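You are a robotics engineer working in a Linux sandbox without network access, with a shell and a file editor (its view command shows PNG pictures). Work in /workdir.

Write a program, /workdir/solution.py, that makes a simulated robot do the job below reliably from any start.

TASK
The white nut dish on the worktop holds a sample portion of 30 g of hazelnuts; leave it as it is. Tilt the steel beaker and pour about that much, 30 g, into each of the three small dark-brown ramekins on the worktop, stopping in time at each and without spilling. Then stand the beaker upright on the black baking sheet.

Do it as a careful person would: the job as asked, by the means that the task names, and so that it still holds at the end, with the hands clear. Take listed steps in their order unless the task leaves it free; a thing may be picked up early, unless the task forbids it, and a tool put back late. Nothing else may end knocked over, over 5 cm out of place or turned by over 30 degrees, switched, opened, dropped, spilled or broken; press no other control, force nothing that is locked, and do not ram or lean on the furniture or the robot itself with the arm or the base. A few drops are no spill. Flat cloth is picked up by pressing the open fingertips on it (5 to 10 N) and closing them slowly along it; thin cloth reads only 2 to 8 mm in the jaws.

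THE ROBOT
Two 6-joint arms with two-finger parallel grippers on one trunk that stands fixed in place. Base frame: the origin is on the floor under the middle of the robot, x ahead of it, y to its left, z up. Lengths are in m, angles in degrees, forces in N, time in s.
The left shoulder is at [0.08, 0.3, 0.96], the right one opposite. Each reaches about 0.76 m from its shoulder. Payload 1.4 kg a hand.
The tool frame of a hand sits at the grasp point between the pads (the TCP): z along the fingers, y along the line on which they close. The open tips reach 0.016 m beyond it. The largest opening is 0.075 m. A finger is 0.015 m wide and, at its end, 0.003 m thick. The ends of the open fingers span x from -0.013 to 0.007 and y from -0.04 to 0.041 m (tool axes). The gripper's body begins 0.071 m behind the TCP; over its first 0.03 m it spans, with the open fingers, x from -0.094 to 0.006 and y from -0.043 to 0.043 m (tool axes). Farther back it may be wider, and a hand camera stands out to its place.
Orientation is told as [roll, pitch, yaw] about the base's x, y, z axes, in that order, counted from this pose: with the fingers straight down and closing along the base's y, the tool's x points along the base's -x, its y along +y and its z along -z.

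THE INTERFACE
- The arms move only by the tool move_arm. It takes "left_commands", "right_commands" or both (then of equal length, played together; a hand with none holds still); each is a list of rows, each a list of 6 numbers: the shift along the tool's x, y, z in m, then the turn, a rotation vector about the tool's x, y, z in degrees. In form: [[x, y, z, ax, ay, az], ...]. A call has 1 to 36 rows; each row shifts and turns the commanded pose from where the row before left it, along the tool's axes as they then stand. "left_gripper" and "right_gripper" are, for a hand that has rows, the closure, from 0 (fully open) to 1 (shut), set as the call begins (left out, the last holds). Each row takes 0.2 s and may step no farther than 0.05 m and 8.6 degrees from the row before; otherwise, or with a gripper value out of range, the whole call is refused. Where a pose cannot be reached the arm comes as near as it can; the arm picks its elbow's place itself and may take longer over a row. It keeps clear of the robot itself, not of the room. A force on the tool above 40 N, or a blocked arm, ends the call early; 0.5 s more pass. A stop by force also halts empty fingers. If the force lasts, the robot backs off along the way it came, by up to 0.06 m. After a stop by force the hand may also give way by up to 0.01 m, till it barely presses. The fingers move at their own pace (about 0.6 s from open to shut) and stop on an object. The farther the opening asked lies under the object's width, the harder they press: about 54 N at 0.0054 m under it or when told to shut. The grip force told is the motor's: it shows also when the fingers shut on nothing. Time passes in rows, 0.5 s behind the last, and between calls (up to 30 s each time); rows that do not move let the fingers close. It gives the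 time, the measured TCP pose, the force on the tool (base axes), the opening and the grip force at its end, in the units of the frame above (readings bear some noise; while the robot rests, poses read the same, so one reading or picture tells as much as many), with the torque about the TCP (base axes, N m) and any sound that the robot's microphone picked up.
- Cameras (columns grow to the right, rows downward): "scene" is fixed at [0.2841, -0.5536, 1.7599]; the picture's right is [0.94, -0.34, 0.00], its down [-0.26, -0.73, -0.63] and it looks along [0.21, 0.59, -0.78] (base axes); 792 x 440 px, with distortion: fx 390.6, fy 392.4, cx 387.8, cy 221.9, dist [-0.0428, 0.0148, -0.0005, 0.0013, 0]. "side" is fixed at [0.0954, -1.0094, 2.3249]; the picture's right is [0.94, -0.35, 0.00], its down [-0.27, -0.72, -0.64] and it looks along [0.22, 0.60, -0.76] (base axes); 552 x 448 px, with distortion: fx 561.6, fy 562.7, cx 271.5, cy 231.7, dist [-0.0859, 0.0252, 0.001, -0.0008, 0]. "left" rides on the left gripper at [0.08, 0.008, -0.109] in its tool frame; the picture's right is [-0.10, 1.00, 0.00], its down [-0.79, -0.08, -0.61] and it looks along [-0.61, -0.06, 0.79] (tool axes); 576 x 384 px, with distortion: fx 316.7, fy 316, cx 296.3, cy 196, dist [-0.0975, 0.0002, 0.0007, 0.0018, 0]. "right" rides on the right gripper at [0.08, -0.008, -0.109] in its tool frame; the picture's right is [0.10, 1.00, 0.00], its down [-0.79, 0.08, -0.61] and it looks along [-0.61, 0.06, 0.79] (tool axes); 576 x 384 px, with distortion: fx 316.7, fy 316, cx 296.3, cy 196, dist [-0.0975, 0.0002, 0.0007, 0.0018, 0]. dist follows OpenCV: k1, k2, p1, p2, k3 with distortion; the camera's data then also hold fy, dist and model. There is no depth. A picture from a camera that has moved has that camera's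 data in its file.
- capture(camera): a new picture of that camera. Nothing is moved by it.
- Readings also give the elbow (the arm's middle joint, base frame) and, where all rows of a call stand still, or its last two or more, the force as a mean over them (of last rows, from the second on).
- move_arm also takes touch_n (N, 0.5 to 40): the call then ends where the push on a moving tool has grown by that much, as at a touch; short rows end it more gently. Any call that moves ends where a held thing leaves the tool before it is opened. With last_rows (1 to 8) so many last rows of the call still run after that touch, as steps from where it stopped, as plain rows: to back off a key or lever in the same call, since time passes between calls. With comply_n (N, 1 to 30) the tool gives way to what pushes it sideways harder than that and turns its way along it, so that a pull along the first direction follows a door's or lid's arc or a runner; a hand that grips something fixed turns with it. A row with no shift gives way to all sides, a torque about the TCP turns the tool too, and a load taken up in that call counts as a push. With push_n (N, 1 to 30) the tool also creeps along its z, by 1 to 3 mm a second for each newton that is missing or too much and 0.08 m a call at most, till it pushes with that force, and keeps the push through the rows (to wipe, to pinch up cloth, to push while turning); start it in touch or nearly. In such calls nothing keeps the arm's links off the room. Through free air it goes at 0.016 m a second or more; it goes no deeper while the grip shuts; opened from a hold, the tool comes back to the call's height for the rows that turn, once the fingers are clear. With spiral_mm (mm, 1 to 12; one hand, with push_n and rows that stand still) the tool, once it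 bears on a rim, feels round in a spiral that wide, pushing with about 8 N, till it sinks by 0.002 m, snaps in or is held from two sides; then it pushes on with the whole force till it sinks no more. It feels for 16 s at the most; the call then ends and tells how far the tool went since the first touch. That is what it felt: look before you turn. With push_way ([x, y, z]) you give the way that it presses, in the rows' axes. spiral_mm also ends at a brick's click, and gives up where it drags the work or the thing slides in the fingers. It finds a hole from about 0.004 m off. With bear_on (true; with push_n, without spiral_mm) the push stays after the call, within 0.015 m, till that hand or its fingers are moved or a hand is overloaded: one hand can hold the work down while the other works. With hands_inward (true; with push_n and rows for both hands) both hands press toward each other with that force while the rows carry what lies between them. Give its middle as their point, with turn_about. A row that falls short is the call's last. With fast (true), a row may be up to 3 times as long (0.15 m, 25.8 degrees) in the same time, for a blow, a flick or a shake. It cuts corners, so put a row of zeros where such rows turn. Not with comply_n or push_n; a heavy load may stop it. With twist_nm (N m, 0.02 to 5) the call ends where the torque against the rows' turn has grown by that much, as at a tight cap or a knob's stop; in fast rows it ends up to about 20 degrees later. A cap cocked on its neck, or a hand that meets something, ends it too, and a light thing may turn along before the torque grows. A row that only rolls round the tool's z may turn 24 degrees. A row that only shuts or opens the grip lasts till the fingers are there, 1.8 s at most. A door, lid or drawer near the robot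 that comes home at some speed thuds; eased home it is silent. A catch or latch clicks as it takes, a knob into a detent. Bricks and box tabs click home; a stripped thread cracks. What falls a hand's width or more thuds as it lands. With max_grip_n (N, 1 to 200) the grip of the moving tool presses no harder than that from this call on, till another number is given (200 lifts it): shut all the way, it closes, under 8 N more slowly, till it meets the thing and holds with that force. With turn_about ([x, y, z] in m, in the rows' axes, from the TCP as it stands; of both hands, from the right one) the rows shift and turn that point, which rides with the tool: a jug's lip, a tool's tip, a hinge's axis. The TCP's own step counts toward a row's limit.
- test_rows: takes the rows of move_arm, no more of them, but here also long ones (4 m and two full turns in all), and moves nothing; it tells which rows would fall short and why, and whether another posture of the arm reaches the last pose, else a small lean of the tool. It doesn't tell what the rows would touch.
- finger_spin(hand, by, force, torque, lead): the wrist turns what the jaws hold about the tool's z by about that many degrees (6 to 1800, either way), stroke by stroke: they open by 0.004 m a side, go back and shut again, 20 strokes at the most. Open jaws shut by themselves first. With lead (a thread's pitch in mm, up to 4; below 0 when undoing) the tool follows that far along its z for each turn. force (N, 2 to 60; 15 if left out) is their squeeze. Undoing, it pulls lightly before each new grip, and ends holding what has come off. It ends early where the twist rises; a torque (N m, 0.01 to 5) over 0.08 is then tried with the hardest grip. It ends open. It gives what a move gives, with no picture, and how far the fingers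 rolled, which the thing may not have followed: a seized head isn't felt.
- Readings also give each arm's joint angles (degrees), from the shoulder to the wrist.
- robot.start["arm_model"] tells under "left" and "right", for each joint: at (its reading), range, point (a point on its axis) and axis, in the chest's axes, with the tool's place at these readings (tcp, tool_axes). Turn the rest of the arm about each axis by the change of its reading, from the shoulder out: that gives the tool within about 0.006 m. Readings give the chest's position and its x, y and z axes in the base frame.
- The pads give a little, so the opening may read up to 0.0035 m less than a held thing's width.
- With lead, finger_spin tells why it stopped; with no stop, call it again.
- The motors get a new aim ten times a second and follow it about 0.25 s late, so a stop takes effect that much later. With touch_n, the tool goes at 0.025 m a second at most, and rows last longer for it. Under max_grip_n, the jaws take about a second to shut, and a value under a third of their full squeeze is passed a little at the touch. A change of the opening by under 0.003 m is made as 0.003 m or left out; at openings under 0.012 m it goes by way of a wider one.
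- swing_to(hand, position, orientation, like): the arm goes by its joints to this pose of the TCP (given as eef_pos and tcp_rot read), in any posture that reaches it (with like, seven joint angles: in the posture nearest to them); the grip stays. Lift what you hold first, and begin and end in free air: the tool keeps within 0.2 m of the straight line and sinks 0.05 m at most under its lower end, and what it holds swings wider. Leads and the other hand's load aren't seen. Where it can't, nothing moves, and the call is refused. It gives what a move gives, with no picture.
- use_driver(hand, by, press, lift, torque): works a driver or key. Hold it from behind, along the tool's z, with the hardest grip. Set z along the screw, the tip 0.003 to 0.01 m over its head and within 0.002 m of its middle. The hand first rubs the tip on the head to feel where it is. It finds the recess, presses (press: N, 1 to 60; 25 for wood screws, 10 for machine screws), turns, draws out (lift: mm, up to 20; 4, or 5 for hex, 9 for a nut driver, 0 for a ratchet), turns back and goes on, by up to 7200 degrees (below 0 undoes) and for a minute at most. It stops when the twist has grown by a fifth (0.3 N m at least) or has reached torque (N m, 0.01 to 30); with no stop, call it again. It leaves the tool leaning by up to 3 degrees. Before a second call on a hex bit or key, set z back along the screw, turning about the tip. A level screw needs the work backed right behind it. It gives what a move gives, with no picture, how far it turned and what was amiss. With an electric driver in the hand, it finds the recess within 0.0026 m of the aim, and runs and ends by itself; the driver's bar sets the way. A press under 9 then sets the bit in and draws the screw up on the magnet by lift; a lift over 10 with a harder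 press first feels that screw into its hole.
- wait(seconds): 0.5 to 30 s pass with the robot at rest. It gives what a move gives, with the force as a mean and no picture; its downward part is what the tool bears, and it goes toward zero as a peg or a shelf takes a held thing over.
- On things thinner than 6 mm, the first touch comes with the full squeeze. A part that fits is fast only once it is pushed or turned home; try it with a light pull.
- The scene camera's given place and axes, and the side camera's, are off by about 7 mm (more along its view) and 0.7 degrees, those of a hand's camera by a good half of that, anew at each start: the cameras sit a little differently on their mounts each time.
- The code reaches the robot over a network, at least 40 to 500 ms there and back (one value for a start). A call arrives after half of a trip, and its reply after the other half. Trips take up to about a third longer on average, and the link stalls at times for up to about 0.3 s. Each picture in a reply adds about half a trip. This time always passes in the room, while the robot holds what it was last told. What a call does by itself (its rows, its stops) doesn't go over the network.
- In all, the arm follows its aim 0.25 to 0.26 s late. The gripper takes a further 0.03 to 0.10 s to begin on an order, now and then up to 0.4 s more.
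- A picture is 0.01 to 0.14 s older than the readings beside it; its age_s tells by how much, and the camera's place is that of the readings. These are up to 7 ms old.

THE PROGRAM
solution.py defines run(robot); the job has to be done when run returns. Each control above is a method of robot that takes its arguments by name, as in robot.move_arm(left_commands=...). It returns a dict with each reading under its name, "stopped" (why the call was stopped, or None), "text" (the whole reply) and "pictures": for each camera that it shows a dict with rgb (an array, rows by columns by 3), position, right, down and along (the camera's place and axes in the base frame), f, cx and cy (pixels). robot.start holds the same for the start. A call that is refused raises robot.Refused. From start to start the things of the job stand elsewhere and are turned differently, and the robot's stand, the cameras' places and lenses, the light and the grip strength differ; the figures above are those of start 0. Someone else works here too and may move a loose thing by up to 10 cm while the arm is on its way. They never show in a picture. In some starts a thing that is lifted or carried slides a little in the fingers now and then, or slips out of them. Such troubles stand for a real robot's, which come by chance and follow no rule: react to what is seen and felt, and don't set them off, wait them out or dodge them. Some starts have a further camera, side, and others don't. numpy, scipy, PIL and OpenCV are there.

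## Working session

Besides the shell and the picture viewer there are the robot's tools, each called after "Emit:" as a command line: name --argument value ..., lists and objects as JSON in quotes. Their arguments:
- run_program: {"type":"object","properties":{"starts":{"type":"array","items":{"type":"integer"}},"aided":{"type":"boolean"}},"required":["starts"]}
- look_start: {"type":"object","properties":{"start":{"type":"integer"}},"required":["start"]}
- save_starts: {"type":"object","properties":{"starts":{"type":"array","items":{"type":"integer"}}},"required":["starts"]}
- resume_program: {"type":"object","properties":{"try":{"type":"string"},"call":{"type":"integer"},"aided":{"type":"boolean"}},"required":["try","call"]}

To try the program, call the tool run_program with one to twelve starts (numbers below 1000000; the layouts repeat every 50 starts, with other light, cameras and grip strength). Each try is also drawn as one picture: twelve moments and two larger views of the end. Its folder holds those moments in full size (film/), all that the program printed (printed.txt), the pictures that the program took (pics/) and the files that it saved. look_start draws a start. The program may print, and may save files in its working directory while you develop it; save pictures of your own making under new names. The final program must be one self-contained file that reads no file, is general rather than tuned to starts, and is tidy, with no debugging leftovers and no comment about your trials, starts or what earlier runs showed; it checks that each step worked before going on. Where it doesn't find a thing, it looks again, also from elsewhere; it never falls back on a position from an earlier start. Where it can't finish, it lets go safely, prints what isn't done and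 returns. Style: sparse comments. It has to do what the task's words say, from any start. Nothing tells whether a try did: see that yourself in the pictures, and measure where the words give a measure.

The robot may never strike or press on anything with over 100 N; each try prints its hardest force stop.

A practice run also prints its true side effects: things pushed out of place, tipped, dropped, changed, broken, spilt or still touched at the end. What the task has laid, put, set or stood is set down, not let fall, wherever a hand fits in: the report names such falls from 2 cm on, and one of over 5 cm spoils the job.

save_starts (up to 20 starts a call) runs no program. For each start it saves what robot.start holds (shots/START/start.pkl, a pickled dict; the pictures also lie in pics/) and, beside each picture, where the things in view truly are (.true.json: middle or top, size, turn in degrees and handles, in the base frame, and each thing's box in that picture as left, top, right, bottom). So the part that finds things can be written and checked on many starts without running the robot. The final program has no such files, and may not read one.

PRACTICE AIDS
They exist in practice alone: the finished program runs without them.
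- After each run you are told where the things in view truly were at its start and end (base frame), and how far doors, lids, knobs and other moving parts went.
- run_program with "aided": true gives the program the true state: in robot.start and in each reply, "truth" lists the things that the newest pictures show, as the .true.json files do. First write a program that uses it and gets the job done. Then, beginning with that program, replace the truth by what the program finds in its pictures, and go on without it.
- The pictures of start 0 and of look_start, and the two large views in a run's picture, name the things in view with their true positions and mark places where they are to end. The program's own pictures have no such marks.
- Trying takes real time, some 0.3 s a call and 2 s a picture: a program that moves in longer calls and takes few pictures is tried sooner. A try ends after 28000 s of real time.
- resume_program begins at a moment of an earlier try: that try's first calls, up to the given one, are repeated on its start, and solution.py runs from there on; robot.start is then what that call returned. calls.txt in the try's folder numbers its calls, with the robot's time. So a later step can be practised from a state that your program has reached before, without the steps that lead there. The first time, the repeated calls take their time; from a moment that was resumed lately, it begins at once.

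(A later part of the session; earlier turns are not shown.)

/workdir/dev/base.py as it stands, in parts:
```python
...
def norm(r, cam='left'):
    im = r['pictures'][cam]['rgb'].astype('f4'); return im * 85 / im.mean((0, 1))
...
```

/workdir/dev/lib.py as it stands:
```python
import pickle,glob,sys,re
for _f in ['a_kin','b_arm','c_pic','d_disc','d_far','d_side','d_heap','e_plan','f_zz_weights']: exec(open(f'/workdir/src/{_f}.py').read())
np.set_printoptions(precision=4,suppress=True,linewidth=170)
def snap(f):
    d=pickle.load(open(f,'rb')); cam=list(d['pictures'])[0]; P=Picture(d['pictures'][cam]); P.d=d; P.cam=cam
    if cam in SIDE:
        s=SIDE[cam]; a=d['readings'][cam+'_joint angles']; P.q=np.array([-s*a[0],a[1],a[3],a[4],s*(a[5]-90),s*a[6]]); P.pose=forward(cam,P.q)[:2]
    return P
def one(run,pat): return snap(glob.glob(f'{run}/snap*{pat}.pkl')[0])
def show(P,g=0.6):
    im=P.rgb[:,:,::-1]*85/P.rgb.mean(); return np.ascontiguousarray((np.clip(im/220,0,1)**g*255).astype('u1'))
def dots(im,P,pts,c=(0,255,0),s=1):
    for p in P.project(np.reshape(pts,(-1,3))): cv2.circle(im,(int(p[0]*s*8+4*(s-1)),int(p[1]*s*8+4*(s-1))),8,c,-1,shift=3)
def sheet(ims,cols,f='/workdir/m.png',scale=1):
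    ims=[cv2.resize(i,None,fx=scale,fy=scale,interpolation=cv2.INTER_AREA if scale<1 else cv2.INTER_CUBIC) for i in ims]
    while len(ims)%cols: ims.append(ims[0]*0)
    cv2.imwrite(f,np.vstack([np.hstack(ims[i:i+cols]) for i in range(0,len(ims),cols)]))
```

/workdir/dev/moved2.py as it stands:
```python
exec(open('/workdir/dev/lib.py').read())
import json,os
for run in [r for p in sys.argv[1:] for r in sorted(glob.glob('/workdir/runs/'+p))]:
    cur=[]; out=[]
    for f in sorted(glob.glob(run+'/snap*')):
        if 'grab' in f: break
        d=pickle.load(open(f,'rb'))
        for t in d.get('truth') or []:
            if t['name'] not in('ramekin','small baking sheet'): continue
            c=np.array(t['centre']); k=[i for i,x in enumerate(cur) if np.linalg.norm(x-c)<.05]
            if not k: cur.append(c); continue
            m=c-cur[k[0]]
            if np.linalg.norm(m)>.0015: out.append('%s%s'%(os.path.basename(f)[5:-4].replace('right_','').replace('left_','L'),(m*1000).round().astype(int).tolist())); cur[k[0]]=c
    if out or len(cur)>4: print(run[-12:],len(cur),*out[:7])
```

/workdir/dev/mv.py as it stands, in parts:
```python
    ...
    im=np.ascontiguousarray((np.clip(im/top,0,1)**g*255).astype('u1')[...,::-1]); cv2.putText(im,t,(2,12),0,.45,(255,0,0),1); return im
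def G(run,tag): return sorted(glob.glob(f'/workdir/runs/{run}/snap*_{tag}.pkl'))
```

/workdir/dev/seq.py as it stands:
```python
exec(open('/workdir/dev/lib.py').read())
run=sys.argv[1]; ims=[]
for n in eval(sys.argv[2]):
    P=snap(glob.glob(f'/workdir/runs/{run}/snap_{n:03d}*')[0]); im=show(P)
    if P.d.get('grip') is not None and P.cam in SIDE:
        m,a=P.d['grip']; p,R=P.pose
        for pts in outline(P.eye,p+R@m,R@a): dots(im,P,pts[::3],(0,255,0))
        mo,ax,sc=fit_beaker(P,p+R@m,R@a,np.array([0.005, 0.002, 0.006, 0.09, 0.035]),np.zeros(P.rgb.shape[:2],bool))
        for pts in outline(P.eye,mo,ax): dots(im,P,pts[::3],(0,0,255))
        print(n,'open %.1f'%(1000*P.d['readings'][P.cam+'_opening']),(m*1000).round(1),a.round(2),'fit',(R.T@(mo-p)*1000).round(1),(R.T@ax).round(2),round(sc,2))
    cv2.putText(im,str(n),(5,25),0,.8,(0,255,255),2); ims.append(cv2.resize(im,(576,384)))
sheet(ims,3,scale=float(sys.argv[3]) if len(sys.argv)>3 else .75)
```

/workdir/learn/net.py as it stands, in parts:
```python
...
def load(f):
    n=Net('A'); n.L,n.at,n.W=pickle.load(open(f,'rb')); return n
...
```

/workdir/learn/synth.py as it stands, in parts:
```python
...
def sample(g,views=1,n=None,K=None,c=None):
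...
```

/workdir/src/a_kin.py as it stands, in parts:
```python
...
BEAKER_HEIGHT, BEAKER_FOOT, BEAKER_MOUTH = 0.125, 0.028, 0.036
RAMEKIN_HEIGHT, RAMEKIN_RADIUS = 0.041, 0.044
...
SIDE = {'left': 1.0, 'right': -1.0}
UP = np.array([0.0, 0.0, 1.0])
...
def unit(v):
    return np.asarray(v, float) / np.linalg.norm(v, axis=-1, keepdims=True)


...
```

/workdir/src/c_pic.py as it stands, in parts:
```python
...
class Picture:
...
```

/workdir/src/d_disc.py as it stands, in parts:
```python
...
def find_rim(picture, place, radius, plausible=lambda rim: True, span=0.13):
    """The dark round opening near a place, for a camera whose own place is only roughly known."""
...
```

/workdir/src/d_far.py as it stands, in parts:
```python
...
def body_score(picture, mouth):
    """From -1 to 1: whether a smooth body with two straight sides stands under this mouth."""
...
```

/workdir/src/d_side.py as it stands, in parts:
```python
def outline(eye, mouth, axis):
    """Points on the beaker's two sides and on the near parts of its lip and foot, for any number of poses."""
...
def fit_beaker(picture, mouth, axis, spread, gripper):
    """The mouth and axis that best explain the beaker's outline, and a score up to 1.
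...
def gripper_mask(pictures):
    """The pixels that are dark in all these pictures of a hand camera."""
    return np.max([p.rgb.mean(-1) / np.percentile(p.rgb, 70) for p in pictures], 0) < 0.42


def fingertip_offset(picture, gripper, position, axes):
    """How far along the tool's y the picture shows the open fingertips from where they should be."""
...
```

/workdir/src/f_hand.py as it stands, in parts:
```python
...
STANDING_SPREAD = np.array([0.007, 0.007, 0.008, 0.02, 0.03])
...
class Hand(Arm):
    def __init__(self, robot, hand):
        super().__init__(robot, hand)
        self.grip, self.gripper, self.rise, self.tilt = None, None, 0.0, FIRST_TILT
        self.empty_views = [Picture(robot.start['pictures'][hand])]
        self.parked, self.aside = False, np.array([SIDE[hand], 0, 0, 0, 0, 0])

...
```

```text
truly, at the start (base frame, m): steel beaker middle [0.758, -0.144, 0.983], turned 140.0 degrees; ramekin middle [0.626, -0.015, 0.941], turned -178.0 degrees; ramekin middle [0.613, 0.236, 0.941], turned -99.0 degrees; ramekin middle [0.658, 0.12, 0.941], turned -96.0 degrees; small baking sheet middle [0.532, -0.347, 0.929], turned -6.0 degrees; food box cupboard drawer middle [0.65, -0.265, 0.793], slid to 0.0 (shut 0.0, open 0.41); bowl cupboard drawer middle [0.649, 0.25, 0.792], slid to 0.0 (shut 0.0, open 0.41)
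truly, at the end (base frame, m): steel beaker middle [0.335, 0.465, 1.164], turned -171.0 degrees; ramekin middle [0.648, 0.044, 0.941], turned -180.0 degrees; ramekin middle [0.613, 0.236, 0.941], turned -99.0 degrees; ramekin middle [0.636, 0.133, 0.941], turned -66.0 degrees; small baking sheet middle [0.532, -0.347, 0.929], turned -6.0 degrees; front right hob knob middle [0.441, 0.66, 0.805], turned to -0.0 degrees (shut 0.0, open 240.0)
truly, parts that move: food box cupboard drawer slides from 0 (shut) to 410 (open) mm: 0 at the start, 0 to 0 on the way, 0 at the end; bowl cupboard drawer slides from 0 (shut) to 410 (open) mm: 0 at the start, 0 to 0 on the way, 0 at the end; front right hob knob turns from 0 (shut) to 240 (open) degrees: -0 at the start, -0 to -0 on the way, -0 at the end; switch turns from 0 (shut) to 14 (open) degrees: 0 at the start, 0 to 0 on the way, 0 at the end; lid turns from 0 (shut) to 82 (open) degrees: -0 at the start, -0 to -0 on the way, -0 at the end
o60.8 sw8 [-60,-23]
pick left c319 [609,-145,1046] stretch 0.05 rise -0.000 load 0.20 o63.5 sw-0 [-37,-11]
fill 2 l c350 :21 86:20 86.5:21 87:21 87.5:21 88:22 88.5:22 89:21 89.5:21 90:20 90.5:22 21 91:21 91.5:21 92:21 o60.4 sw7 [-62,-26]
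put left c359 [606,-120,1045] [-4,-8,0] o60.4 sw7 [-62,-26]
pick left c374 [611,-131,1046] stretch 0.00 rise -0.000 load 0.21 o63.8 sw-0 [-37,-13]
fill 2 l c401 :23 86:23 86.5:22 87:22 87.5:22 88:21 88.5:21 89:22 89.5:22 90:21 90.5:22 o60.8 sw6 [-58,-23]
put left c410 [606,-120,1045] [-6,-9,0] o60.8 sw6 [-58,-23]
pick left c420 [609,-132,1046] stretch 0.00 rise -0.000 load 0.23 o62.7 sw0 [-41,-13]
fill 2 l c464 :21 86:20 86.5:21 87:22 87.5:21 88:20 88.5:22 89:21 89.5:23 21 90:21 90.5:22 91:19 91.5:21 92:23 92.5:23 93:23 93.5:23 94:23 o60.8 sw5 [-59,-24]
put left c473 [606,-135,1045] [-8,-6,0] o60.8 sw5 [-59,-24]
pick left c484 [605,-145,1047] stretch 0.00 rise -0.001 load 0.23 o65.7 sw-1 [-39,-12]
fill 2 l c570 :24 86:24 86.5:24 87:23 87.5:24 88:25 88.5:23 89:22 89.5:21 90:22 90.5:24 24 91:23 91.5:22 92:23 92.5:24 93:24 93.5:24 94:24 94.5:24 95:24 95.5:21 96:24 96.5:23 97:23 97.5:24 98:24 98.5:24 99:22 o65.4 sw19 [-45,-17]
Looking again: there is no free place to stand the beaker.
far c573 [[613,234],[645,42],[631,134]] [610,-153] [515,-340]
put left c582 [602,-45,1044] [-4,-14,44] o65.4 sw19 [-45,-17]
pick left c593 [625,-72,1047] stretch 0.00 rise -0.003 load 0.18 o63.5 sw-0 [-37,-11]
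fill 2 l c639 :21 86:21 86.5:22 87:22 87.5:23 88:20 88.5:23 89:22 89.5:21 90:23 90.5:22 91:22 91.5:22 92:21 92.5:24 24 93:25 93.5:27 o61.6 sw6 [-54,-19]
fill 0 l c647 :0 92.5:1 94:0 95.5:7 o60.8 sw6 [-59,-23]
put left c656 [619,-75,1042] [-9,-9,2] o60.8 sw6 [-59,-23]
pick left c670 [618,-87,1046] stretch 0.00 rise -0.002 load 0.28 o65.7 sw0 [-43,-14]
fill 0 l c725 :7 87:6 88:6 89:7 90:7 91:6 92:7 93:7 94:7 95:6 96:6 97:8 11 12 97.5:10 98:11 98.5:11 99:11 99.5:15 15 100:16 100.5:15 101:18 18 101.5:17 102:19 102.5:23 o62.7 sw21 [-36,-22]
Looking again: there is no free place to stand the beaker.
far c728 [[616,235],[645,42],[631,132]] [604,-93] [510,-340]
Looking again: there is no free place to stand the beaker.
far c731 [[616,235],[644,42],[631,132]] [604,-93] [515,-340]
Giving up: the job does not come to an end.
While letting go: there is no free place to stand the beaker.
Estimated portions: 23 g, 27 g, 27 g
Not done: 1 of the ramekins lack their portion.
Not done: the beaker is not known to stand on the baking sheet.
end c732 real 5450

start 22: the program ran to its end; ended at 1515 s after 689 calls; force stops 0; side effects: ramekin tipped; ramekin on the floor; ramekin broken; spilled 49 ml or g; ramekin was pushed out of place; ramekin was pushed out of place; picture: runs/020_start22/film.png
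truly, at the start (base frame, m): steel beaker middle [0.681, -0.069, 0.983], turned -28.0 degrees; ramekin middle [0.485, 0.091, 0.941], turned 23.0 degrees; ramekin middle [0.503, 0.297, 0.941], turned 80.0 degrees; ramekin middle [0.621, 0.154, 0.941], turned -120.0 degrees; small baking sheet middle [0.614, -0.307, 0.929], turned -177.0 degrees; bowl cupboard drawer middle [0.599, 0.3, 0.792], slid to 0.0 (shut 0.0, open 0.41); food box cupboard drawer middle [0.6, -0.215, 0.793], slid to 0.0 (shut 0.0, open 0.41)
truly, at the end (base frame, m): steel beaker middle [0.514, -0.145, 0.983], turned -65.0 degrees; ramekin middle [-0.266, 0.627, 0.021], turned -119.0 degrees; ramekin middle [110.004, 8.551, -59.98], turned 167.0 degrees; ramekin middle [-0.143, 0.684, 0.021], turned 46.0 degrees; small baking sheet middle [0.614, -0.307, 0.929], turned -177.0 degrees; nut dish middle [0.761, 0.133, 0.943], turned 1.0 degrees; bowl cupboard drawer middle [0.599, 0.3, 0.792], slid to 0.0 (shut 0.0, open 0.41); food box cupboard drawer middle [0.6, -0.215, 0.793], slid to 0.0 (shut 0.0, open 0.41)
truly, parts that move: bowl cupboard drawer slides from 0 (shut) to 410 (open) mm: 0 at the start, 0 to 0 on the way, 0 at the end; food box cupboard drawer slides from 0 (shut) to 410 (open) mm: 0 at the start, 0 to 0 on the way, 0 at the end; switch turns from 0 (shut) to 14 (open) degrees: 0 at the start, 0 to 0 on the way, 0 at the end; lid turns from 0 (shut) to 82 (open) degrees: -0 at the start, -0 to -0 on the way, -0 at the end
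17 89:17 89.5:19 90:19 90.5:17 91:18 91.5:18 92:18 92.5:17 93:19 o61.0 sw11 [-62,-27]
put left c275 [505,-135,1056] [-7,-8,2] o61.0 sw11 [-62,-27]
pick left c287 [508,-147,1055] stretch 0.00 rise 0.011 load 0.24 o63.7 sw-0 [-39,-13]
fill 0 l c335 :18 86:19 86.5:16 87:18 87.5:17 88:17 88.5:18 89:18 89.5:17 90:18 90.5:17 91:17 91.5:18 92:19 92.5:18 93:17 93.5:17 94:17 94.5:17 95:18 95.5:18 96:17 96.5:18 97:18 o60.8 sw10 [-63,-28]
put left c344 [506,-135,1056] [-8,-11,2] o60.8 sw10 [-63,-28]
pick left c356 [509,-149,1055] stretch 0.00 rise 0.011 load 0.23 o64.0 sw-1 [-35,-12]
fill 0 l c400 :18 86:19 86.5:18 87:17 87.5:16 88:19 18 88.5:18 89:18 89.5:17 90:17 90.5:18 91:18 91.5:17 92:19 92.5:18 93:17 93.5:18 94:18 94.5:18 95:18 95.5:18 o61.0 sw11 [-61,-28]
put left c409 [506,-135,1056] [-8,-9,1] o61.0 sw11 [-61,-28]
pick left c424 [508,-147,1056] stretch 0.00 rise 0.012 load 0.26 o64.0 sw0 [-39,-14]
fill 0 l c462 :18 86:20 20 86.5:19 87:20 87.5:18 88:18 88.5:18 89:18 89.5:18 90:19 90.5:19 91:18 91.5:18 92:18 92.5:19 93:19 93.5:19 94:19 o60.5 sw13 [-65,-31]
put left c471 [506,-135,1057] [-8,-10,0] o60.5 sw13 [-65,-31]
pick left c480 [507,-148,1055] stretch 0.00 rise 0.011 load 0.27 o63.2 sw0 [-40,-13]
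fill 0 l c516 :19 86:20 86.5:18 87:20 87.5:18 88:19 88.5:20 89:19 89.5:18 90:18 90.5:18 91:19 91.5:19 92:20 92.5:19 93:17 93.5:18 94:19 o61.0 sw7 [-62,-26]
put left c525 [506,-135,1056] [-9,-11,2] o61.0 sw7 [-62,-26]
pick left c535 [508,-150,1055] stretch 0.00 rise 0.012 load 0.23 o63.7 sw0 [-40,-13]
fill 0 l c563 :18 86:18 86.5:19 87:19 87.5:19 88:19 88.5:19 89:18 89.5:19 90:19 90.5:19 91:18 91.5:19 92:20 o61.0 sw8 [-62,-26]
put left c572 [506,-135,1057] [-5,-14,1] o61.0 sw8 [-62,-26]
pick left c582 [512,-154,1055] stretch 0.00 rise 0.011 load 0.26 o64.0 sw0 [-38,-12]
fill 0 l c606 :19 86:19 86.5:18 87:19 87.5:18 88:19 88.5:19 89:19 89.5:19 90:18 90.5:20 91:18 o61.0 sw9 [-61,-26]
put left c615 [506,-135,1056] [-7,-9,2] o61.0 sw9 [-61,-26]
   !! 630 stopped in row 5 (left hand): the held thing left the tool; the commanded pose is now the measured one
Looking again: the left arm was stopped: stopped in row 5 (left hand): the held thing left the tool; the commanded pose is now the measured one.
far c635 [[487,87],[506,297],[623,154]] [519,-148] [620,-310]
Giving up: the beaker is not where it was seen.
Estimated portions: 19 g, 0 g, 29 g
Not done: 2 of the ramekins lack their portion.
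Not done: the beaker is not known to stand on the baking sheet.
end c639 real 4785

start 26: the program ran to its end; ended at 1892 s after 848 calls; force stops 0; side effects: ramekin tipped; ramekin on the floor; ramekin broken; spilled 36 ml or g; ramekin was pushed out of place; ramekin was dropped, not set down; picture: runs/020_start26/film.png
truly, at the start (base frame, m): steel beaker middle [0.625, 0.042, 0.983], turned 164.0 degrees; ramekin middle [0.495, 0.083, 0.941], turned 91.0 degrees; ramekin middle [0.438, 0.267, 0.941], turned -144.0 degrees; ramekin middle [0.624, 0.22, 0.941], turned 111.0 degrees; small baking sheet middle [0.612, -0.269, 0.93], turned -172.0 degrees; bowl cupboard drawer middle [0.599, 0.35, 0.792], slid to 0.0 (shut 0.0, open 0.41); food box cupboard drawer middle [0.6, -0.165, 0.793], slid to 0.0 (shut 0.0, open 0.41)
truly, at the end (base frame, m): steel beaker middle [0.622, -0.272, 0.988], turned 115.0 degrees; ramekin middle [109.004, 8.599, -59.98], turned -141.0 degrees; ramekin middle [0.465, 0.315, 0.941], turned -143.0 degrees; ramekin middle [-0.211, 0.889, 0.021], turned -15.0 degrees; small baking sheet middle [0.612, -0.269, 0.93], turned -172.0 degrees; nut dish middle [0.76, 0.18, 0.943], turned 0.0 degrees; bowl cupboard drawer middle [0.599, 0.35, 0.792], slid to 0.0 (shut 0.0, open 0.41)
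truly, parts that move: bowl cupboard drawer slides from 0 (shut) to 410 (open) mm: 0 at the start, 0 to 0 on the way, 0 at the end; food box cupboard drawer slides from 0 (shut) to 410 (open) mm: 0 at the start, 0 to 0 on the way, 0 at the end; switch turns from 0 (shut) to 14 (open) degrees: 0 at the start, 0 to 0 on the way, 0 at the end; lid turns from 0 (shut) to 82 (open) degrees: -0 at the start, -0 to -0 on the way, -0 at the end; lid turns from 0 (shut) to 82 (open) degrees: -0 at the start, -0 to -0 on the way, -0 at the end; front right hob knob turns from 0 (shut) to 240 (open) degrees: -0 at the start, -0 to -0 on the way, -0 at the end; front left hob knob turns from 0 (shut) to 240 (open) degrees: -0 at the start, -0 to -0 on the way, -0 at the end
1 o60.9 sw15 [-51,-28]
put right c400 [478,-75,1048] [8,4,-2] o60.9 sw15 [-51,-28]
pick right c412 [488,-68,1042] stretch 0.00 rise 0.003 load 0.25 o63.2 sw0 [-40,-16]
fill 2 r c452 :11 86:11 86.5:11 87:11 87.5:11 88:11 88.5:12 89:11 89.5:11 90:11 90.5:11 91:11 91.5:11 92:11 92.5:11 93:11 93.5:11 94:11 94.5:12 95:12 o60.9 sw19 [-53,-31]
put right c461 [477,-75,1048] [6,3,-3] o60.9 sw19 [-53,-31]
pick right c472 [494,-65,1042] stretch 0.00 rise 0.003 load 0.25 o63.2 sw-0 [-37,-15]
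fill 2 r c520 :12 86:12 86.5:12 87:12 87.5:12 88:13 88.5:13 89:12 89.5:12 90:12 90.5:12 91:12 91.5:12 92:13 92.5:12 93:12 93.5:13 94:12 94.5:12 95:12 95.5:13 96:13 96.5:12 97:12 o61.5 sw20 [-43,-31]
put right c529 [477,-75,1048] [1,0,-1] o61.5 sw20 [-43,-31]
pick right c539 [489,-68,1042] stretch 0.00 rise 0.002 load 0.25 o63.2 sw0 [-39,-15]
fill 2 r c591 :12 86:13 86.5:12 87:12 87.5:12 88:12 88.5:12 89:13 89.5:12 90:12 90.5:12 91:12 91.5:12 92:14 92.5:13 93:13 93.5:13 94:14 94.5:13 95:14 95.5:13 96:13 96.5:14 97:15 97.5:15 98:14 o60.9 sw17 [-44,-15]
put right c601 [477,-75,1047] [6,3,-2] o60.9 sw17 [-44,-15]
   !! 613 stopped in row 5 (right hand): the held thing left the tool; the commanded pose is now the measured one
Looking again: the right arm was stopped: stopped in row 5 (right hand): the held thing left the tool; the commanded pose is now the measured one.
far c618 [[445,263],[632,219],[502,82]] [509,-75] [620,-275]
pick right c632 [511,-58,1041] stretch 0.00 rise 0.002 load 0.32 o63.2 sw1 [-41,-14]
fill 2 r c654 :16 86:15 86.5:15 87:14 87.5:14 88:14 88.5:15 89:15 89.5:14 90:15 90.5:15 o60.9 sw11 [-53,-27]
put right c663 [475,-105,1047] [4,3,-2] o60.9 sw11 [-53,-27]
pick right c677 [490,-96,1042] stretch 0.00 rise 0.003 load 0.25 o63.2 sw0 [-40,-15]
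fill 2 r c717 :14 86:15 86.5:15 87:15 87.5:16 88:16 88.5:15 89:16 89.5:15 90:15 90.5:15 91:14 91.5:15 92:16 92.5:15 93:15 93.5:15 94:14 94.5:15 95:15 o60.9 sw17 [-50,-30]
put right c727 [475,-105,1048] [1,0,-3] o60.9 sw17 [-50,-30]
pick right c740 [487,-99,1041] stretch 0.00 rise 0.003 load 0.24 o63.9 sw-0 [-38,-13]
fill 2 r c784 :14 86:15 86.5:14 87:16 87.5:15 88:14 88.5:16 89:15 89.5:16 90:15 90.5:16 91:15 91.5:14 92:15 92.5:15 93:15 93.5:15 94:15 94.5:15 95:15 95.5:16 96:15 o61.9 sw18 [-30,-23]
Giving up: the job does not come to an end.
put right c795 [624,-271,1048] [-4,-1,2] o61.5 sw19 [-32,-22]
Estimated portions: 0 g, 31 g, 15 g
Not done: 2 of the ramekins lack their portion.
end c798 real 6313
scatter: bad grip 0 0.0

start 30: the program ran to its end; ended at 349 s after 157 calls; force stops 0; side effects: ramekin tipped; ramekin on the floor; ramekin broken; ramekin broken; spilled 87 ml or g; ramekin was pushed out of place; picture: runs/020_start30/film.png
truly, at the start (base frame, m): steel beaker middle [0.723, -0.094, 0.983], turned -24.0 degrees; ramekin middle [0.492, 0.006, 0.941], turned -154.0 degrees; ramekin middle [0.533, 0.161, 0.941], turned -98.0 degrees; ramekin middle [0.653, 0.09, 0.941], turned -179.0 degrees; small baking sheet middle [0.646, -0.305, 0.93], turned -172.0 degrees; bowl cupboard drawer middle [0.649, 0.3, 0.792], slid to 0.0 (shut 0.0, open 0.41); food box cupboard drawer middle [0.65, -0.215, 0.793], slid to 0.0 (shut 0.0, open 0.41)
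truly, at the end (base frame, m): steel beaker middle [0.656, -0.305, 0.988], turned -31.0 degrees; ramekin middle [0.004, 0.729, 0.021], turned -94.0 degrees; ramekin middle [110.054, 8.551, -59.976], turned 8.0 degrees; ramekin middle [111.055, 8.553, -59.979], turned -73.0 degrees; small baking sheet middle [0.646, -0.305, 0.93], turned -172.0 degrees; nut dish middle [0.81, 0.13, 0.943], turned 0.0 degrees; bowl cupboard drawer middle [0.649, 0.3, 0.792], slid to 0.0 (shut 0.0, open 0.41)
truly, parts that move: bowl cupboard drawer slides from 0 (shut) to 410 (open) mm: 0 at the start, 0 to 0 on the way, 0 at the end; food box cupboard drawer slides from 0 (shut) to 410 (open) mm: 0 at the start, 0 to 0 on the way, 0 at the end; switch turns from 0 (shut) to 14 (open) degrees: 0 at the start, 0 to 0 on the way, 0 at the end; lid turns from 0 (shut) to 82 (open) degrees: -0 at the start, -0 to -0 on the way, -0 at the end; front right hob knob turns from 0 (shut) to 240 (open) degrees: -0 at the start, -0 to -0 on the way, -0 at the end; back right hob knob turns from 0 (shut) to 240 (open) degrees: -0 at the start, -0 to -0 on the way, -0 at the end; back left hob knob turns from 0 (shut) to 240 (open) degrees: -0 at the start, -0 to -0 on the way, -0 at the end
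FINE (0.022, 0.5)
far c4 [[523,167],[485,13],[643,98]] [720,-85] [650,-300]
pick right c15 [728,-89,1043] stretch 0.00 rise 0.011 load 0.24 o69.0 sw-0 [-35,-13]
fill 2 r c55 :0 83:0 84.5:0 86:0 87.5:4 4 88.5:6 89.5:8 13 12 90:13 90.5:13 91:18 23 22 91.5:25 25 92:29 o68.6 sw-1 [-28,-18]
fill 0 r c77 :0 91:2 92.5:7 9 9 93:9 93.5:11 94:16 25 31 o68.6 sw-1 [-28,-17]
fill 1 r c95 :0 93:0 94.5:9 10 95:12 95.5:22 24 29 o68.6 sw1 [-28,-18]
put right c106 [661,-307,1056] [9,1,7] o69.0 sw1 [-28,-18]
Estimated portions: 31 g, 29 g, 29 g
end c109 real 800

start 31: the program ran to its end; ended at 383 s after 190 calls; force stops 0; side effects: ramekin broken; ramekin broken; ramekin was pushed out of place; ramekin was dropped, not set down; picture: runs/020_start31/film.png
truly, at the start (base frame, m): steel beaker middle [0.761, -0.003, 0.983], turned 165.0 degrees; ramekin middle [0.562, 0.078, 0.941], turned 176.0 degrees; ramekin middle [0.583, 0.246, 0.941], turned 104.0 degrees; ramekin middle [0.709, 0.163, 0.941], turned -75.0 degrees; small baking sheet middle [0.664, -0.249, 0.929], turned -52.0 degrees; bowl cupboard drawer middle [0.749, 0.3, 0.792], slid to 0.0 (shut 0.0, open 0.41); food box cupboard drawer middle [0.75, -0.215, 0.793], slid to 0.0 (shut 0.0, open 0.41)
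truly, at the end (base frame, m): steel beaker middle [0.804, -0.002, 0.983], turned -162.0 degrees; ramekin middle [109.153, 8.551, -59.98], turned -88.0 degrees; ramekin middle [110.155, 8.552, -59.98], turned -154.0 degrees; ramekin middle [-0.202, 0.779, 0.021], turned 109.0 degrees; small baking sheet middle [0.664, -0.249, 0.929], turned -52.0 degrees; bowl cupboard drawer middle [0.749, 0.3, 0.792], slid to 0.0 (shut 0.0, open 0.41); nut dish middle [0.91, 0.13, 0.943], turned 0.0 degrees
truly, parts that move: bowl cupboard drawer slides from 0 (shut) to 410 (open) mm: 0 at the start, 0 to 0 on the way, 0 at the end; food box cupboard drawer slides from 0 (shut) to 410 (open) mm: 0 at the start, 0 to 0 on the way, 0 at the end; switch turns from 0 (shut) to 14 (open) degrees: 0 at the start, 0 to 0 on the way, 0 at the end; lid turns from 0 (shut) to 82 (open) degrees: -0 at the start, -0 to -0 on the way, -0 at the end; front right hob knob turns from 0 (shut) to 240 (open) degrees: -0 at the start, -0 to -0 on the way, -0 at the end; back right hob knob turns from 0 (shut) to 240 (open) degrees: -0 at the start, -0 to -0 on the way, -0 at the end; back left hob knob turns from 0 (shut) to 240 (open) degrees: -0 at the start, -0 to -0 on the way, -0 at the end
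FINE (0.022, 0.5)
far c4 [[554,82],[575,253],[697,167]] [753,2] [655,-245]
Looking again: the fingers did not close on the beaker.
far c21 [[554,82],[575,253],[697,167]] [763,26] [655,-245]
   !! 32 stopped in row 5 (left hand): the held thing left the tool; the commanded pose is now the measured one
Looking again: the left arm was stopped: stopped in row 5 (left hand): the held thing left the tool; the commanded pose is now the measured one.
far c37 [[554,82],[575,253],[697,163]] [752,32] [655,-245]
Looking again: the fingers did not close on the beaker.
far c54 [[554,83],[575,253],[697,167]] [774,15] [655,-245]
Looking again: the beaker is not in front of the fingers.
far c67 [[551,101],[575,253],[697,167]] [774,14] [655,-245]
Looking again: the fingers did not close on the beaker.
far c85 [[612,84],[575,253],[701,174]] [793,4] [655,-245]
Looking again: the beaker is not in front of the fingers.
far c98 [[564,93],[575,253],[698,168]] [793,4] [655,-245]
Looking again: the fingers did not close on the beaker.
far c115 [[539,105],[575,255],[697,166]] [794,3] [655,-245]
Looking again: the fingers did not close on the beaker.
far c129 [[539,105],[575,253],[697,167]] [794,3] [655,-245]
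Giving up: the fingers did not close on the beaker.
Estimated portions: 0 g, 0 g, 0 g
Not done: 3 of the ramekins lack their portion.
Not done: the beaker is not known to stand on the baking sheet.
end c142 real 697
```

```bash
cd /workdir; sed -n 455,463p runs/020_start2/calls.txt | cut -c1-200; ls runs/020_start2 | grep snap | tail -n 40 | head -n 24 | cut -c6-32 | tr '\n' ' '; for s in 2 21 22 26; do echo "== $s"; grep -a "!!\|Looking" runs/020_start$s/printed.txt | cut -c1-70 | grep -av "was stopped" | head -12; done; python dev/moved2.py '020_*'
```

```text
455 962.6 s move_arm
456 962.8 s capture
457 967.9 s move_arm
458 968.1 s capture
459 973.1 s move_arm
460 973.3 s capture
461 976.2 s move_arm
462 978.1 s move_arm
463 979.0 s swing_to
173_left_1_t89_s12.pkl 174_left_1_t89.5_s12.pkl 175_left_1_t90_s12.pkl 176_left_1_t90.5_s12.pkl 177_left_1_t91_s12.pkl 178_left_1_t91.5_s12.pkl 179_left_1_t92_s12.pkl 180_left_1_t92.5_s12.pkl 181_left_1_t93_s12.pkl 182_left_1_t93.5_s12.pkl 183_left_1_t94_s12.pkl 184_left_1_t94.5_s12.pkl 185_scene_far.pkl 186_side_far.pkl 187_left_beaker.pkl 188_scene_far.pkl 189_side_far.pkl 190_left_beaker.pkl 191_scene_far.pkl 192_side_far.pkl 193_left_beaker.pkl 194_scene_far.pkl 195_side_far.pkl 196_left_beaker.pkl == 2
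   !! 461 stopped in row 5 (left hand): the held thing left the tool; 
Looking again: the beaker is not where it was seen.
Looking again: the beaker is not where it was seen.
Looking again: the beaker is not where it was seen.
Looking again: the beaker is not where it was seen.
Looking again: the beaker is not where it was seen.
Looking again: the beaker is not where it was seen.
Looking again: the beaker is not where it was seen.
   !! 552 stopped in row 5 (left hand): the held thing left the tool; 
== 21
   !! 41 stopped in row 5 (left hand): the held thing left the tool; t
Looking again: there is no free place to stand the beaker.
Looking again: there is no free place to stand the beaker.
Looking again: there is no free place to stand the beaker.
== 22
   !! 90 stopped in row 5 (left hand): the held thing left the tool; t
Looking again: the beaker is not where it was seen.
Looking again: the beaker is not where it was seen.
   !! 120 stopped in row 5 (left hand): the held thing left the tool; 
   !! 207 stopped in row 5 (left hand): the held thing left the tool; 
Looking again: the beaker is not where it was seen.
Looking again: the beaker is not where it was seen.
   !! 630 stopped in row 5 (left hand): the held thing left the tool; 
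== 26
   !! 613 stopped in row 5 (right hand): the held thing left the tool;
/020_start13 4 010_scene_far[-11, 1, 0] 026_scene_far[-2, 0, 0] 030_scene_far[-7, 0, 0]
/020_start18 4 012_Lstanding[15, -10, 13] 013_scene_far[-20, 29, -13] 033_scene_far[1, 2, 0]
/020_start21 5 043_L1_t84_s22[-2, 1, 0] 056_L1_t84_s22[-6, 2, 0] 057_L1_t84.5_s22[-3, 1, 0] 058_L1_t85_s22[-2, 0, 0] 059_L1_t85.5_s22[-2, 0, 0] 063_L1_t87.5_s22[-2, 1, 0] 069_L1_t90.5_s22[-2, 0, 0]
/020_start31 5 016_Lstanding[9, 6, 0] 017_scene_far[-11, 11, 0] 020_Lstanding[9, -1, 0] 025_scene_far[4, -4, 0] 028_Lstanding[11, -5, 7] 029_scene_far[-38, 13, -7]
s/020_start9 4 007_0_t84.5_s22[1, 3, 0]
```

```bash
cd /workdir; sed -i 's/for pts in outline(P.eye,p+R@m,R@a): dots(im,P,pts\[::3\],(0,255,0))/pass/' dev/seq.py; python dev/seq.py 020_start2 "[170,176,180,182,183,184]" .7
```

```text
170 open 65.5 [-38.7   0.  -12.8] [-0.94 -0.   -0.34] fit [-48.8   1.9 -15.3] [-0.97 -0.02 -0.24] 0.6
176 open 65.5 [-38.7   0.  -12.8] [-0.94 -0.   -0.34] fit [-48.4  -1.5 -21.1] [-0.93 -0.02 -0.37] 0.54
180 open 65.5 [-38.7   0.  -12.8] [-0.94 -0.   -0.34] fit [-47.8  -0.4 -20.4] [-0.93 -0.03 -0.36] 0.54
182 open 65.5 [-38.7   0.  -12.8] [-0.94 -0.   -0.34] fit [-52.4   0.9 -14.1] [-0.96 -0.01 -0.27] 0.59
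183 open 65.5 [-38.7   0.  -12.8] [-0.94 -0.   -0.34] fit [-47.5  -0.7 -20.6] [-0.94 -0.02 -0.35] 0.55
184 open 65.5 [-38.7   0.  -12.8] [-0.94 -0.   -0.34] fit [-46.9  -0.4 -20.5] [-0.93 -0.02 -0.36] 0.56
```

View /workdir/m.png

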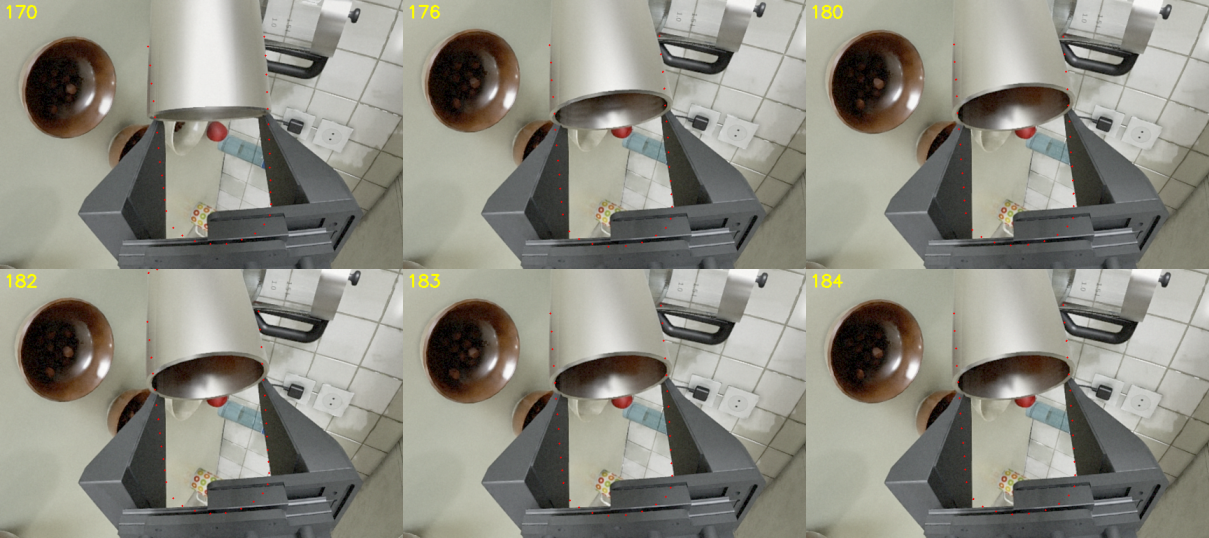

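```bash
cd /workdir; cat src/f_hand.py > /dev/null; cat > dev/st.py <<'E'
exec(open('/workdir/dev/lib.py').read()); exec(open('/workdir/src/f_hand.py').read())
ims=[]
for run,idx in eval(sys.argv[1]):
    fs=sorted(glob.glob(f'/workdir/runs/{run}/snap*standing*')); allf=sorted(glob.glob(f'/workdir/runs/{run}/snap*'))
    for i in idx:
        P=snap(fs[i]); B=snap([f for f in allf if f<fs[i] and P.cam+'_beaker' in f][-1]); S=Picture(pickle.load(open('/workdir/shots/%d/start.pkl'%(int(run.split('start')[1])%50),'rb'))['pictures'][P.cam])
        mask=gripper_mask([S,B,P]); m,a,sc=fit_beaker(P,P.d['extra'],UP,STANDING_SPREAD,mask); im=show(P); p,R=P.pose
        for pts in outline(P.eye,m,a): dots(im,P,pts[::2],(0,0,255))
        T=[t['centre'] for t in P.d['truth'] if 'beaker' in t['name']]
        print(run,i,P.cam,'guess',P.d['extra'].round(3),'fit',m.round(3),'sc %.2f'%sc,'true',np.round(T[0],3) if T else '','tcp',p.round(3),'q',P.q.round(0),'tool',(R.T@(m-p)*1000).round(),'tip %.4f'%fingertip_offset(P,mask,p,R))
        cv2.putText(im,run[-4:]+' %d'%i,(5,25),0,.8,(0,255,255),2); ims.append(cv2.resize(im,(576,384)))
sheet(ims,3,scale=.7)
E
python dev/st.py "[('020_start13',[0,1]),('020_start18',[0,1]),('020_start31',[0,1]),('020_start15',[0]),('019_start5',[0]),('020_start12',[0])]"
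```

```text
020_start13 0 right guess [ 0.818 -0.041  1.075] fit [ 0.809 -0.057  1.094] sc 0.75 true [ 0.8   -0.069  0.983] tcp [ 0.726 -0.072  1.068] q [ 19.  47.  63. -20.   0.  -0.] tool [-26. -13.  83.] tip 0.0033
020_start13 1 left guess [ 0.828 -0.066  1.036] fit [ 0.818 -0.058  1.04 ] sc 0.80 true [ 0.822 -0.063  0.983] tcp [ 0.742 -0.023  1.029] q [-25.  67.  34. -11.   0.   0.] tool [-12.   1.  83.] tip -0.0023
020_start18 0 left guess [0.766 0.018 1.028] fit [0.778 0.018 1.042] sc 0.79 true [0.753 0.019 0.983] tcp [0.679 0.028 1.019] q [-29.  45.  75. -27.  24.   1.] tool [-28.   0.  99.] tip 0.0009
020_start18 1 left guess [0.765 0.01  1.028] fit [0.778 0.01  1.039] sc 0.80 true [0.752 0.012 0.983] tcp [0.677 0.019 1.018] q [-30.  46.  75. -27.  24.   1.] tool [-26.   2. 101.] tip 0.0005
020_start31 0 right guess [0.774 0.008 1.043] fit [0.782 0.003 1.063] sc 0.87 true [ 0.761 -0.003  0.983] tcp [ 0.689 -0.03   1.034] q [ 23.  44.  76. -29.   0.   0.] tool [-30.  -7.  97.] tip -0.0008
020_start31 1 left guess [0.781 0.011 1.041] fit [0.78  0.018 1.05 ] sc 0.86 true [0.773 0.021 0.983] tcp [0.697 0.059 1.035] q [-18.  44.  77. -30. -12.   0.] tool [-16.   4.  92.] tip -0.0016
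020_start15 0 right guess [ 0.782 -0.018  1.046] fit [ 0.785 -0.027  1.05 ] sc 0.86 true [ 0.776 -0.024  0.983] tcp [ 0.695 -0.051  1.037] q [ 21.  43.  76. -28.  -0.  -0.] tool [-15. -10.  92.] tip -0.0028
019_start5 0 right guess [ 0.773 -0.078  1.049] fit [ 0.782 -0.083  1.06 ] sc 0.89 true [ 0.767 -0.083  0.983] tcp [ 0.7   -0.102  1.038] q [ 17.  40.  75. -18.   0.  -0.] tool [-32.  -7.  80.] tip -0.0037
020_start12 0 right guess [ 0.753 -0.099  1.023] fit [ 0.755 -0.11   1.038] sc 0.86 true [ 0.735 -0.11   0.983] tcp [ 0.691 -0.109  1.006] q [ 19.  42.  72.  -7. -10.  -3.] tool [-49. -10.  51.] tip -0.0020
```

View /workdir/m.png

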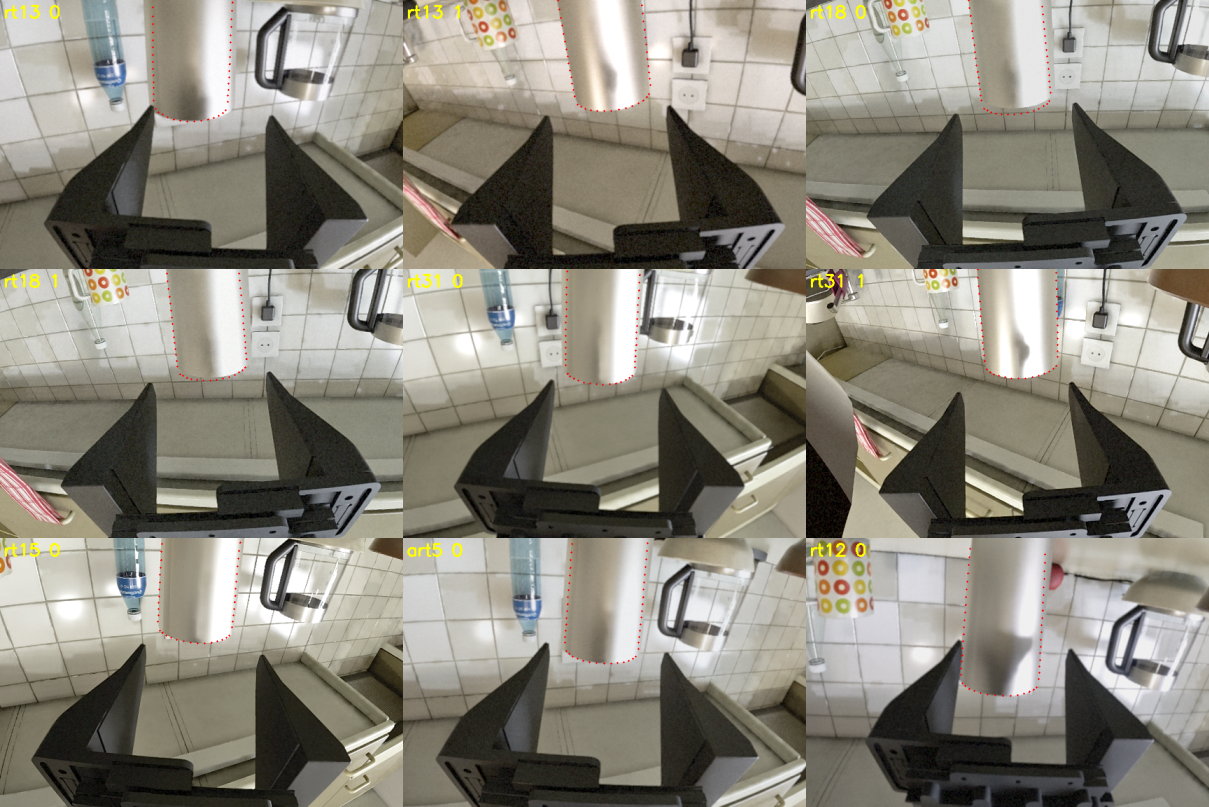

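```bash
cd /workdir; cat > dev/bk.py <<'E'
exec(open('/workdir/dev/lib.py').read())
import os
from multiprocessing import Pool
def f1(f):
    P=snap(f); m=P.d['extra']; T=[t for t in P.d.get('truth') or [] if 'beaker' in t['name']]
    if T and T[0]['tilt']>10: return None
    r=find_rim(P,m,BEAKER_MOUTH-.002); r2=find_rim(P,m,BEAKER_MOUTH-.002,lambda rim: body_score(P,rim.place)>.4)
    return f,r and r.quality,r and body_score(P,r.place),r2 is not None
fs=[f for p in sys.argv[1:] for f in sorted(glob.glob('/workdir/runs/'+p+'/snap*beaker*'))]
with Pool(2) as p: res=[r for r in p.map(f1,fs) if r]
print(len(res),'quality',np.percentile([r[1] for r in res if r[3]],[0,5,25,50]),'body',np.percentile([r[2] for r in res if r[3]],[0,5,25,50]))
bad=[r for r in res if not r[3]]; ims=[]
for r in bad: print(r[0][14:],r[1:])
for r in bad[::max(1,len(bad)//6)][:6]:
    P=snap(r[0]); ims.append(cv2.resize(show(P),(576,384)))
if ims: sheet(ims,3,scale=.7)
E
python dev/bk.py '019_*' '020_*'
```

```text
103 quality [0.5833 0.7778 0.8472 0.8889] body [0.4007 0.4283 0.5922 0.7832]
020_start22/snap_034_left_beaker.pkl (np.float64(0.9027777777777778), np.float32(0.3918774), False)
020_start22/snap_037_left_beaker.pkl (np.float64(0.9166666666666666), np.float32(0.38384724), False)
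020_start22/snap_076_left_beaker.pkl (np.float64(0.9166666666666666), np.float32(0.34901804), False)
020_start22/snap_079_left_beaker.pkl (np.float64(0.8888888888888888), np.float32(0.37129483), False)
020_start22/snap_239_left_beaker.pkl (np.float64(0.9027777777777778), np.float32(0.34527472), False)
```

View /workdir/m.png

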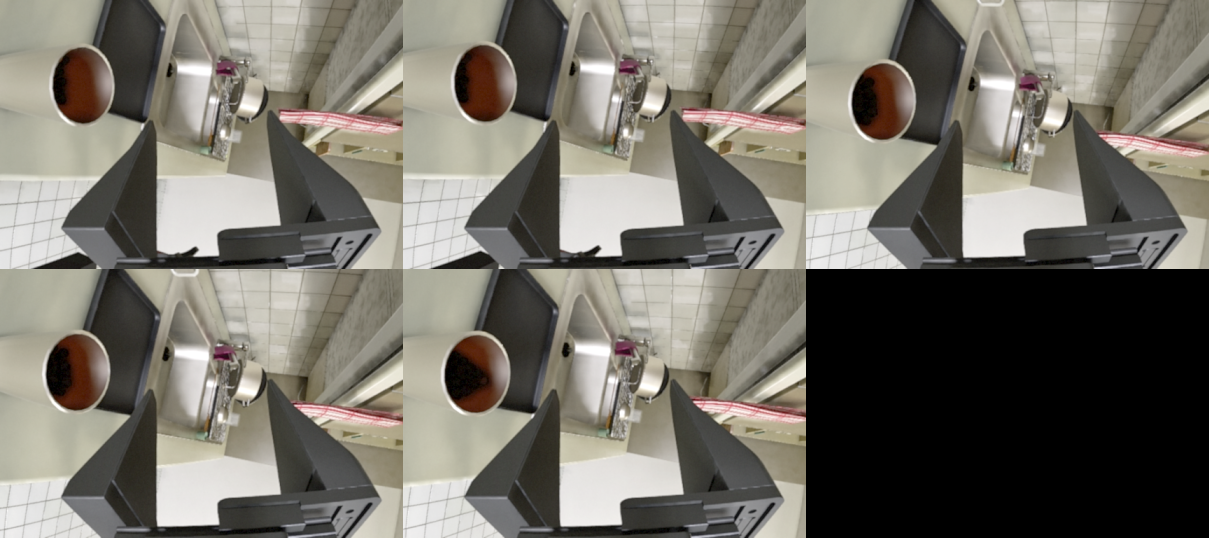

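```bash
cd /workdir; cat > dev/bk2.py <<'E'
exec(open('/workdir/dev/lib.py').read())
from multiprocessing import Pool
def feats(P,r):
    k=np.linalg.norm(r.place-P.eye)
    def ring(s): return np.nanmedian(np.log(P.sample((r.middle+r.shape[0]*s*(1+(r.TERMS[:,3:]@r.shape[3:])[:,None]/r.shape[0])*r.WAYS)[None])[0].mean(-1)+12))
    return body_score(P,r.place),max(ring(1.04),ring(1.07))-ring(1.25)
def f1(f):
    P=snap(f); m=P.d['extra']
    if 'beaker' in f:
        T=[t for t in P.d.get('truth') or [] if 'beaker' in t['name']]
        if not T or T[0]['tilt']>10: return None
        r=find_rim(P,m,BEAKER_MOUTH-.002); return r and (1,)+feats(P,r)
    if m is None: m=P.eye+.22*unit(np.array([-SIDE[P.cam]*.6,-.22,1])@P.axes)
    r=find_rim(P,m,RAMEKIN_RADIUS,span=.06)
    if r is None: return None
    r.place=P.eye+(r.place-P.eye)*.034/.044; return (0,)+feats(P,r)
fs=[f for p in ('019*','020*') for f in sorted(glob.glob('/workdir/runs/'+p+'/snap*beaker*'))]+sorted(glob.glob('/workdir/runs/0[12]*/snap*grab*'))+sorted(glob.glob('/workdir/runs/0[12]*/snap*first*'))[::2]
with Pool(2) as p: res=np.array([r for r in p.map(f1,fs) if r])
for c in (1,0): print(c,(res[:,0]==c).sum(),np.percentile(res[res[:,0]==c,1:],[0,2,10,50,90,98,100],axis=0).T.round(2))
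E
python dev/bk2.py
```

```text
1 103 [[ 0.35  0.37  0.43  0.75  0.92  0.94  0.97]
 [-0.25 -0.19 -0.11  0.12  0.25  0.48  1.56]]
0 80 [[-0.74 -0.62 -0.39 -0.    0.5   0.5   0.5 ]
 [-0.18 -0.13 -0.09 -0.06 -0.02  0.03  0.08]]
```

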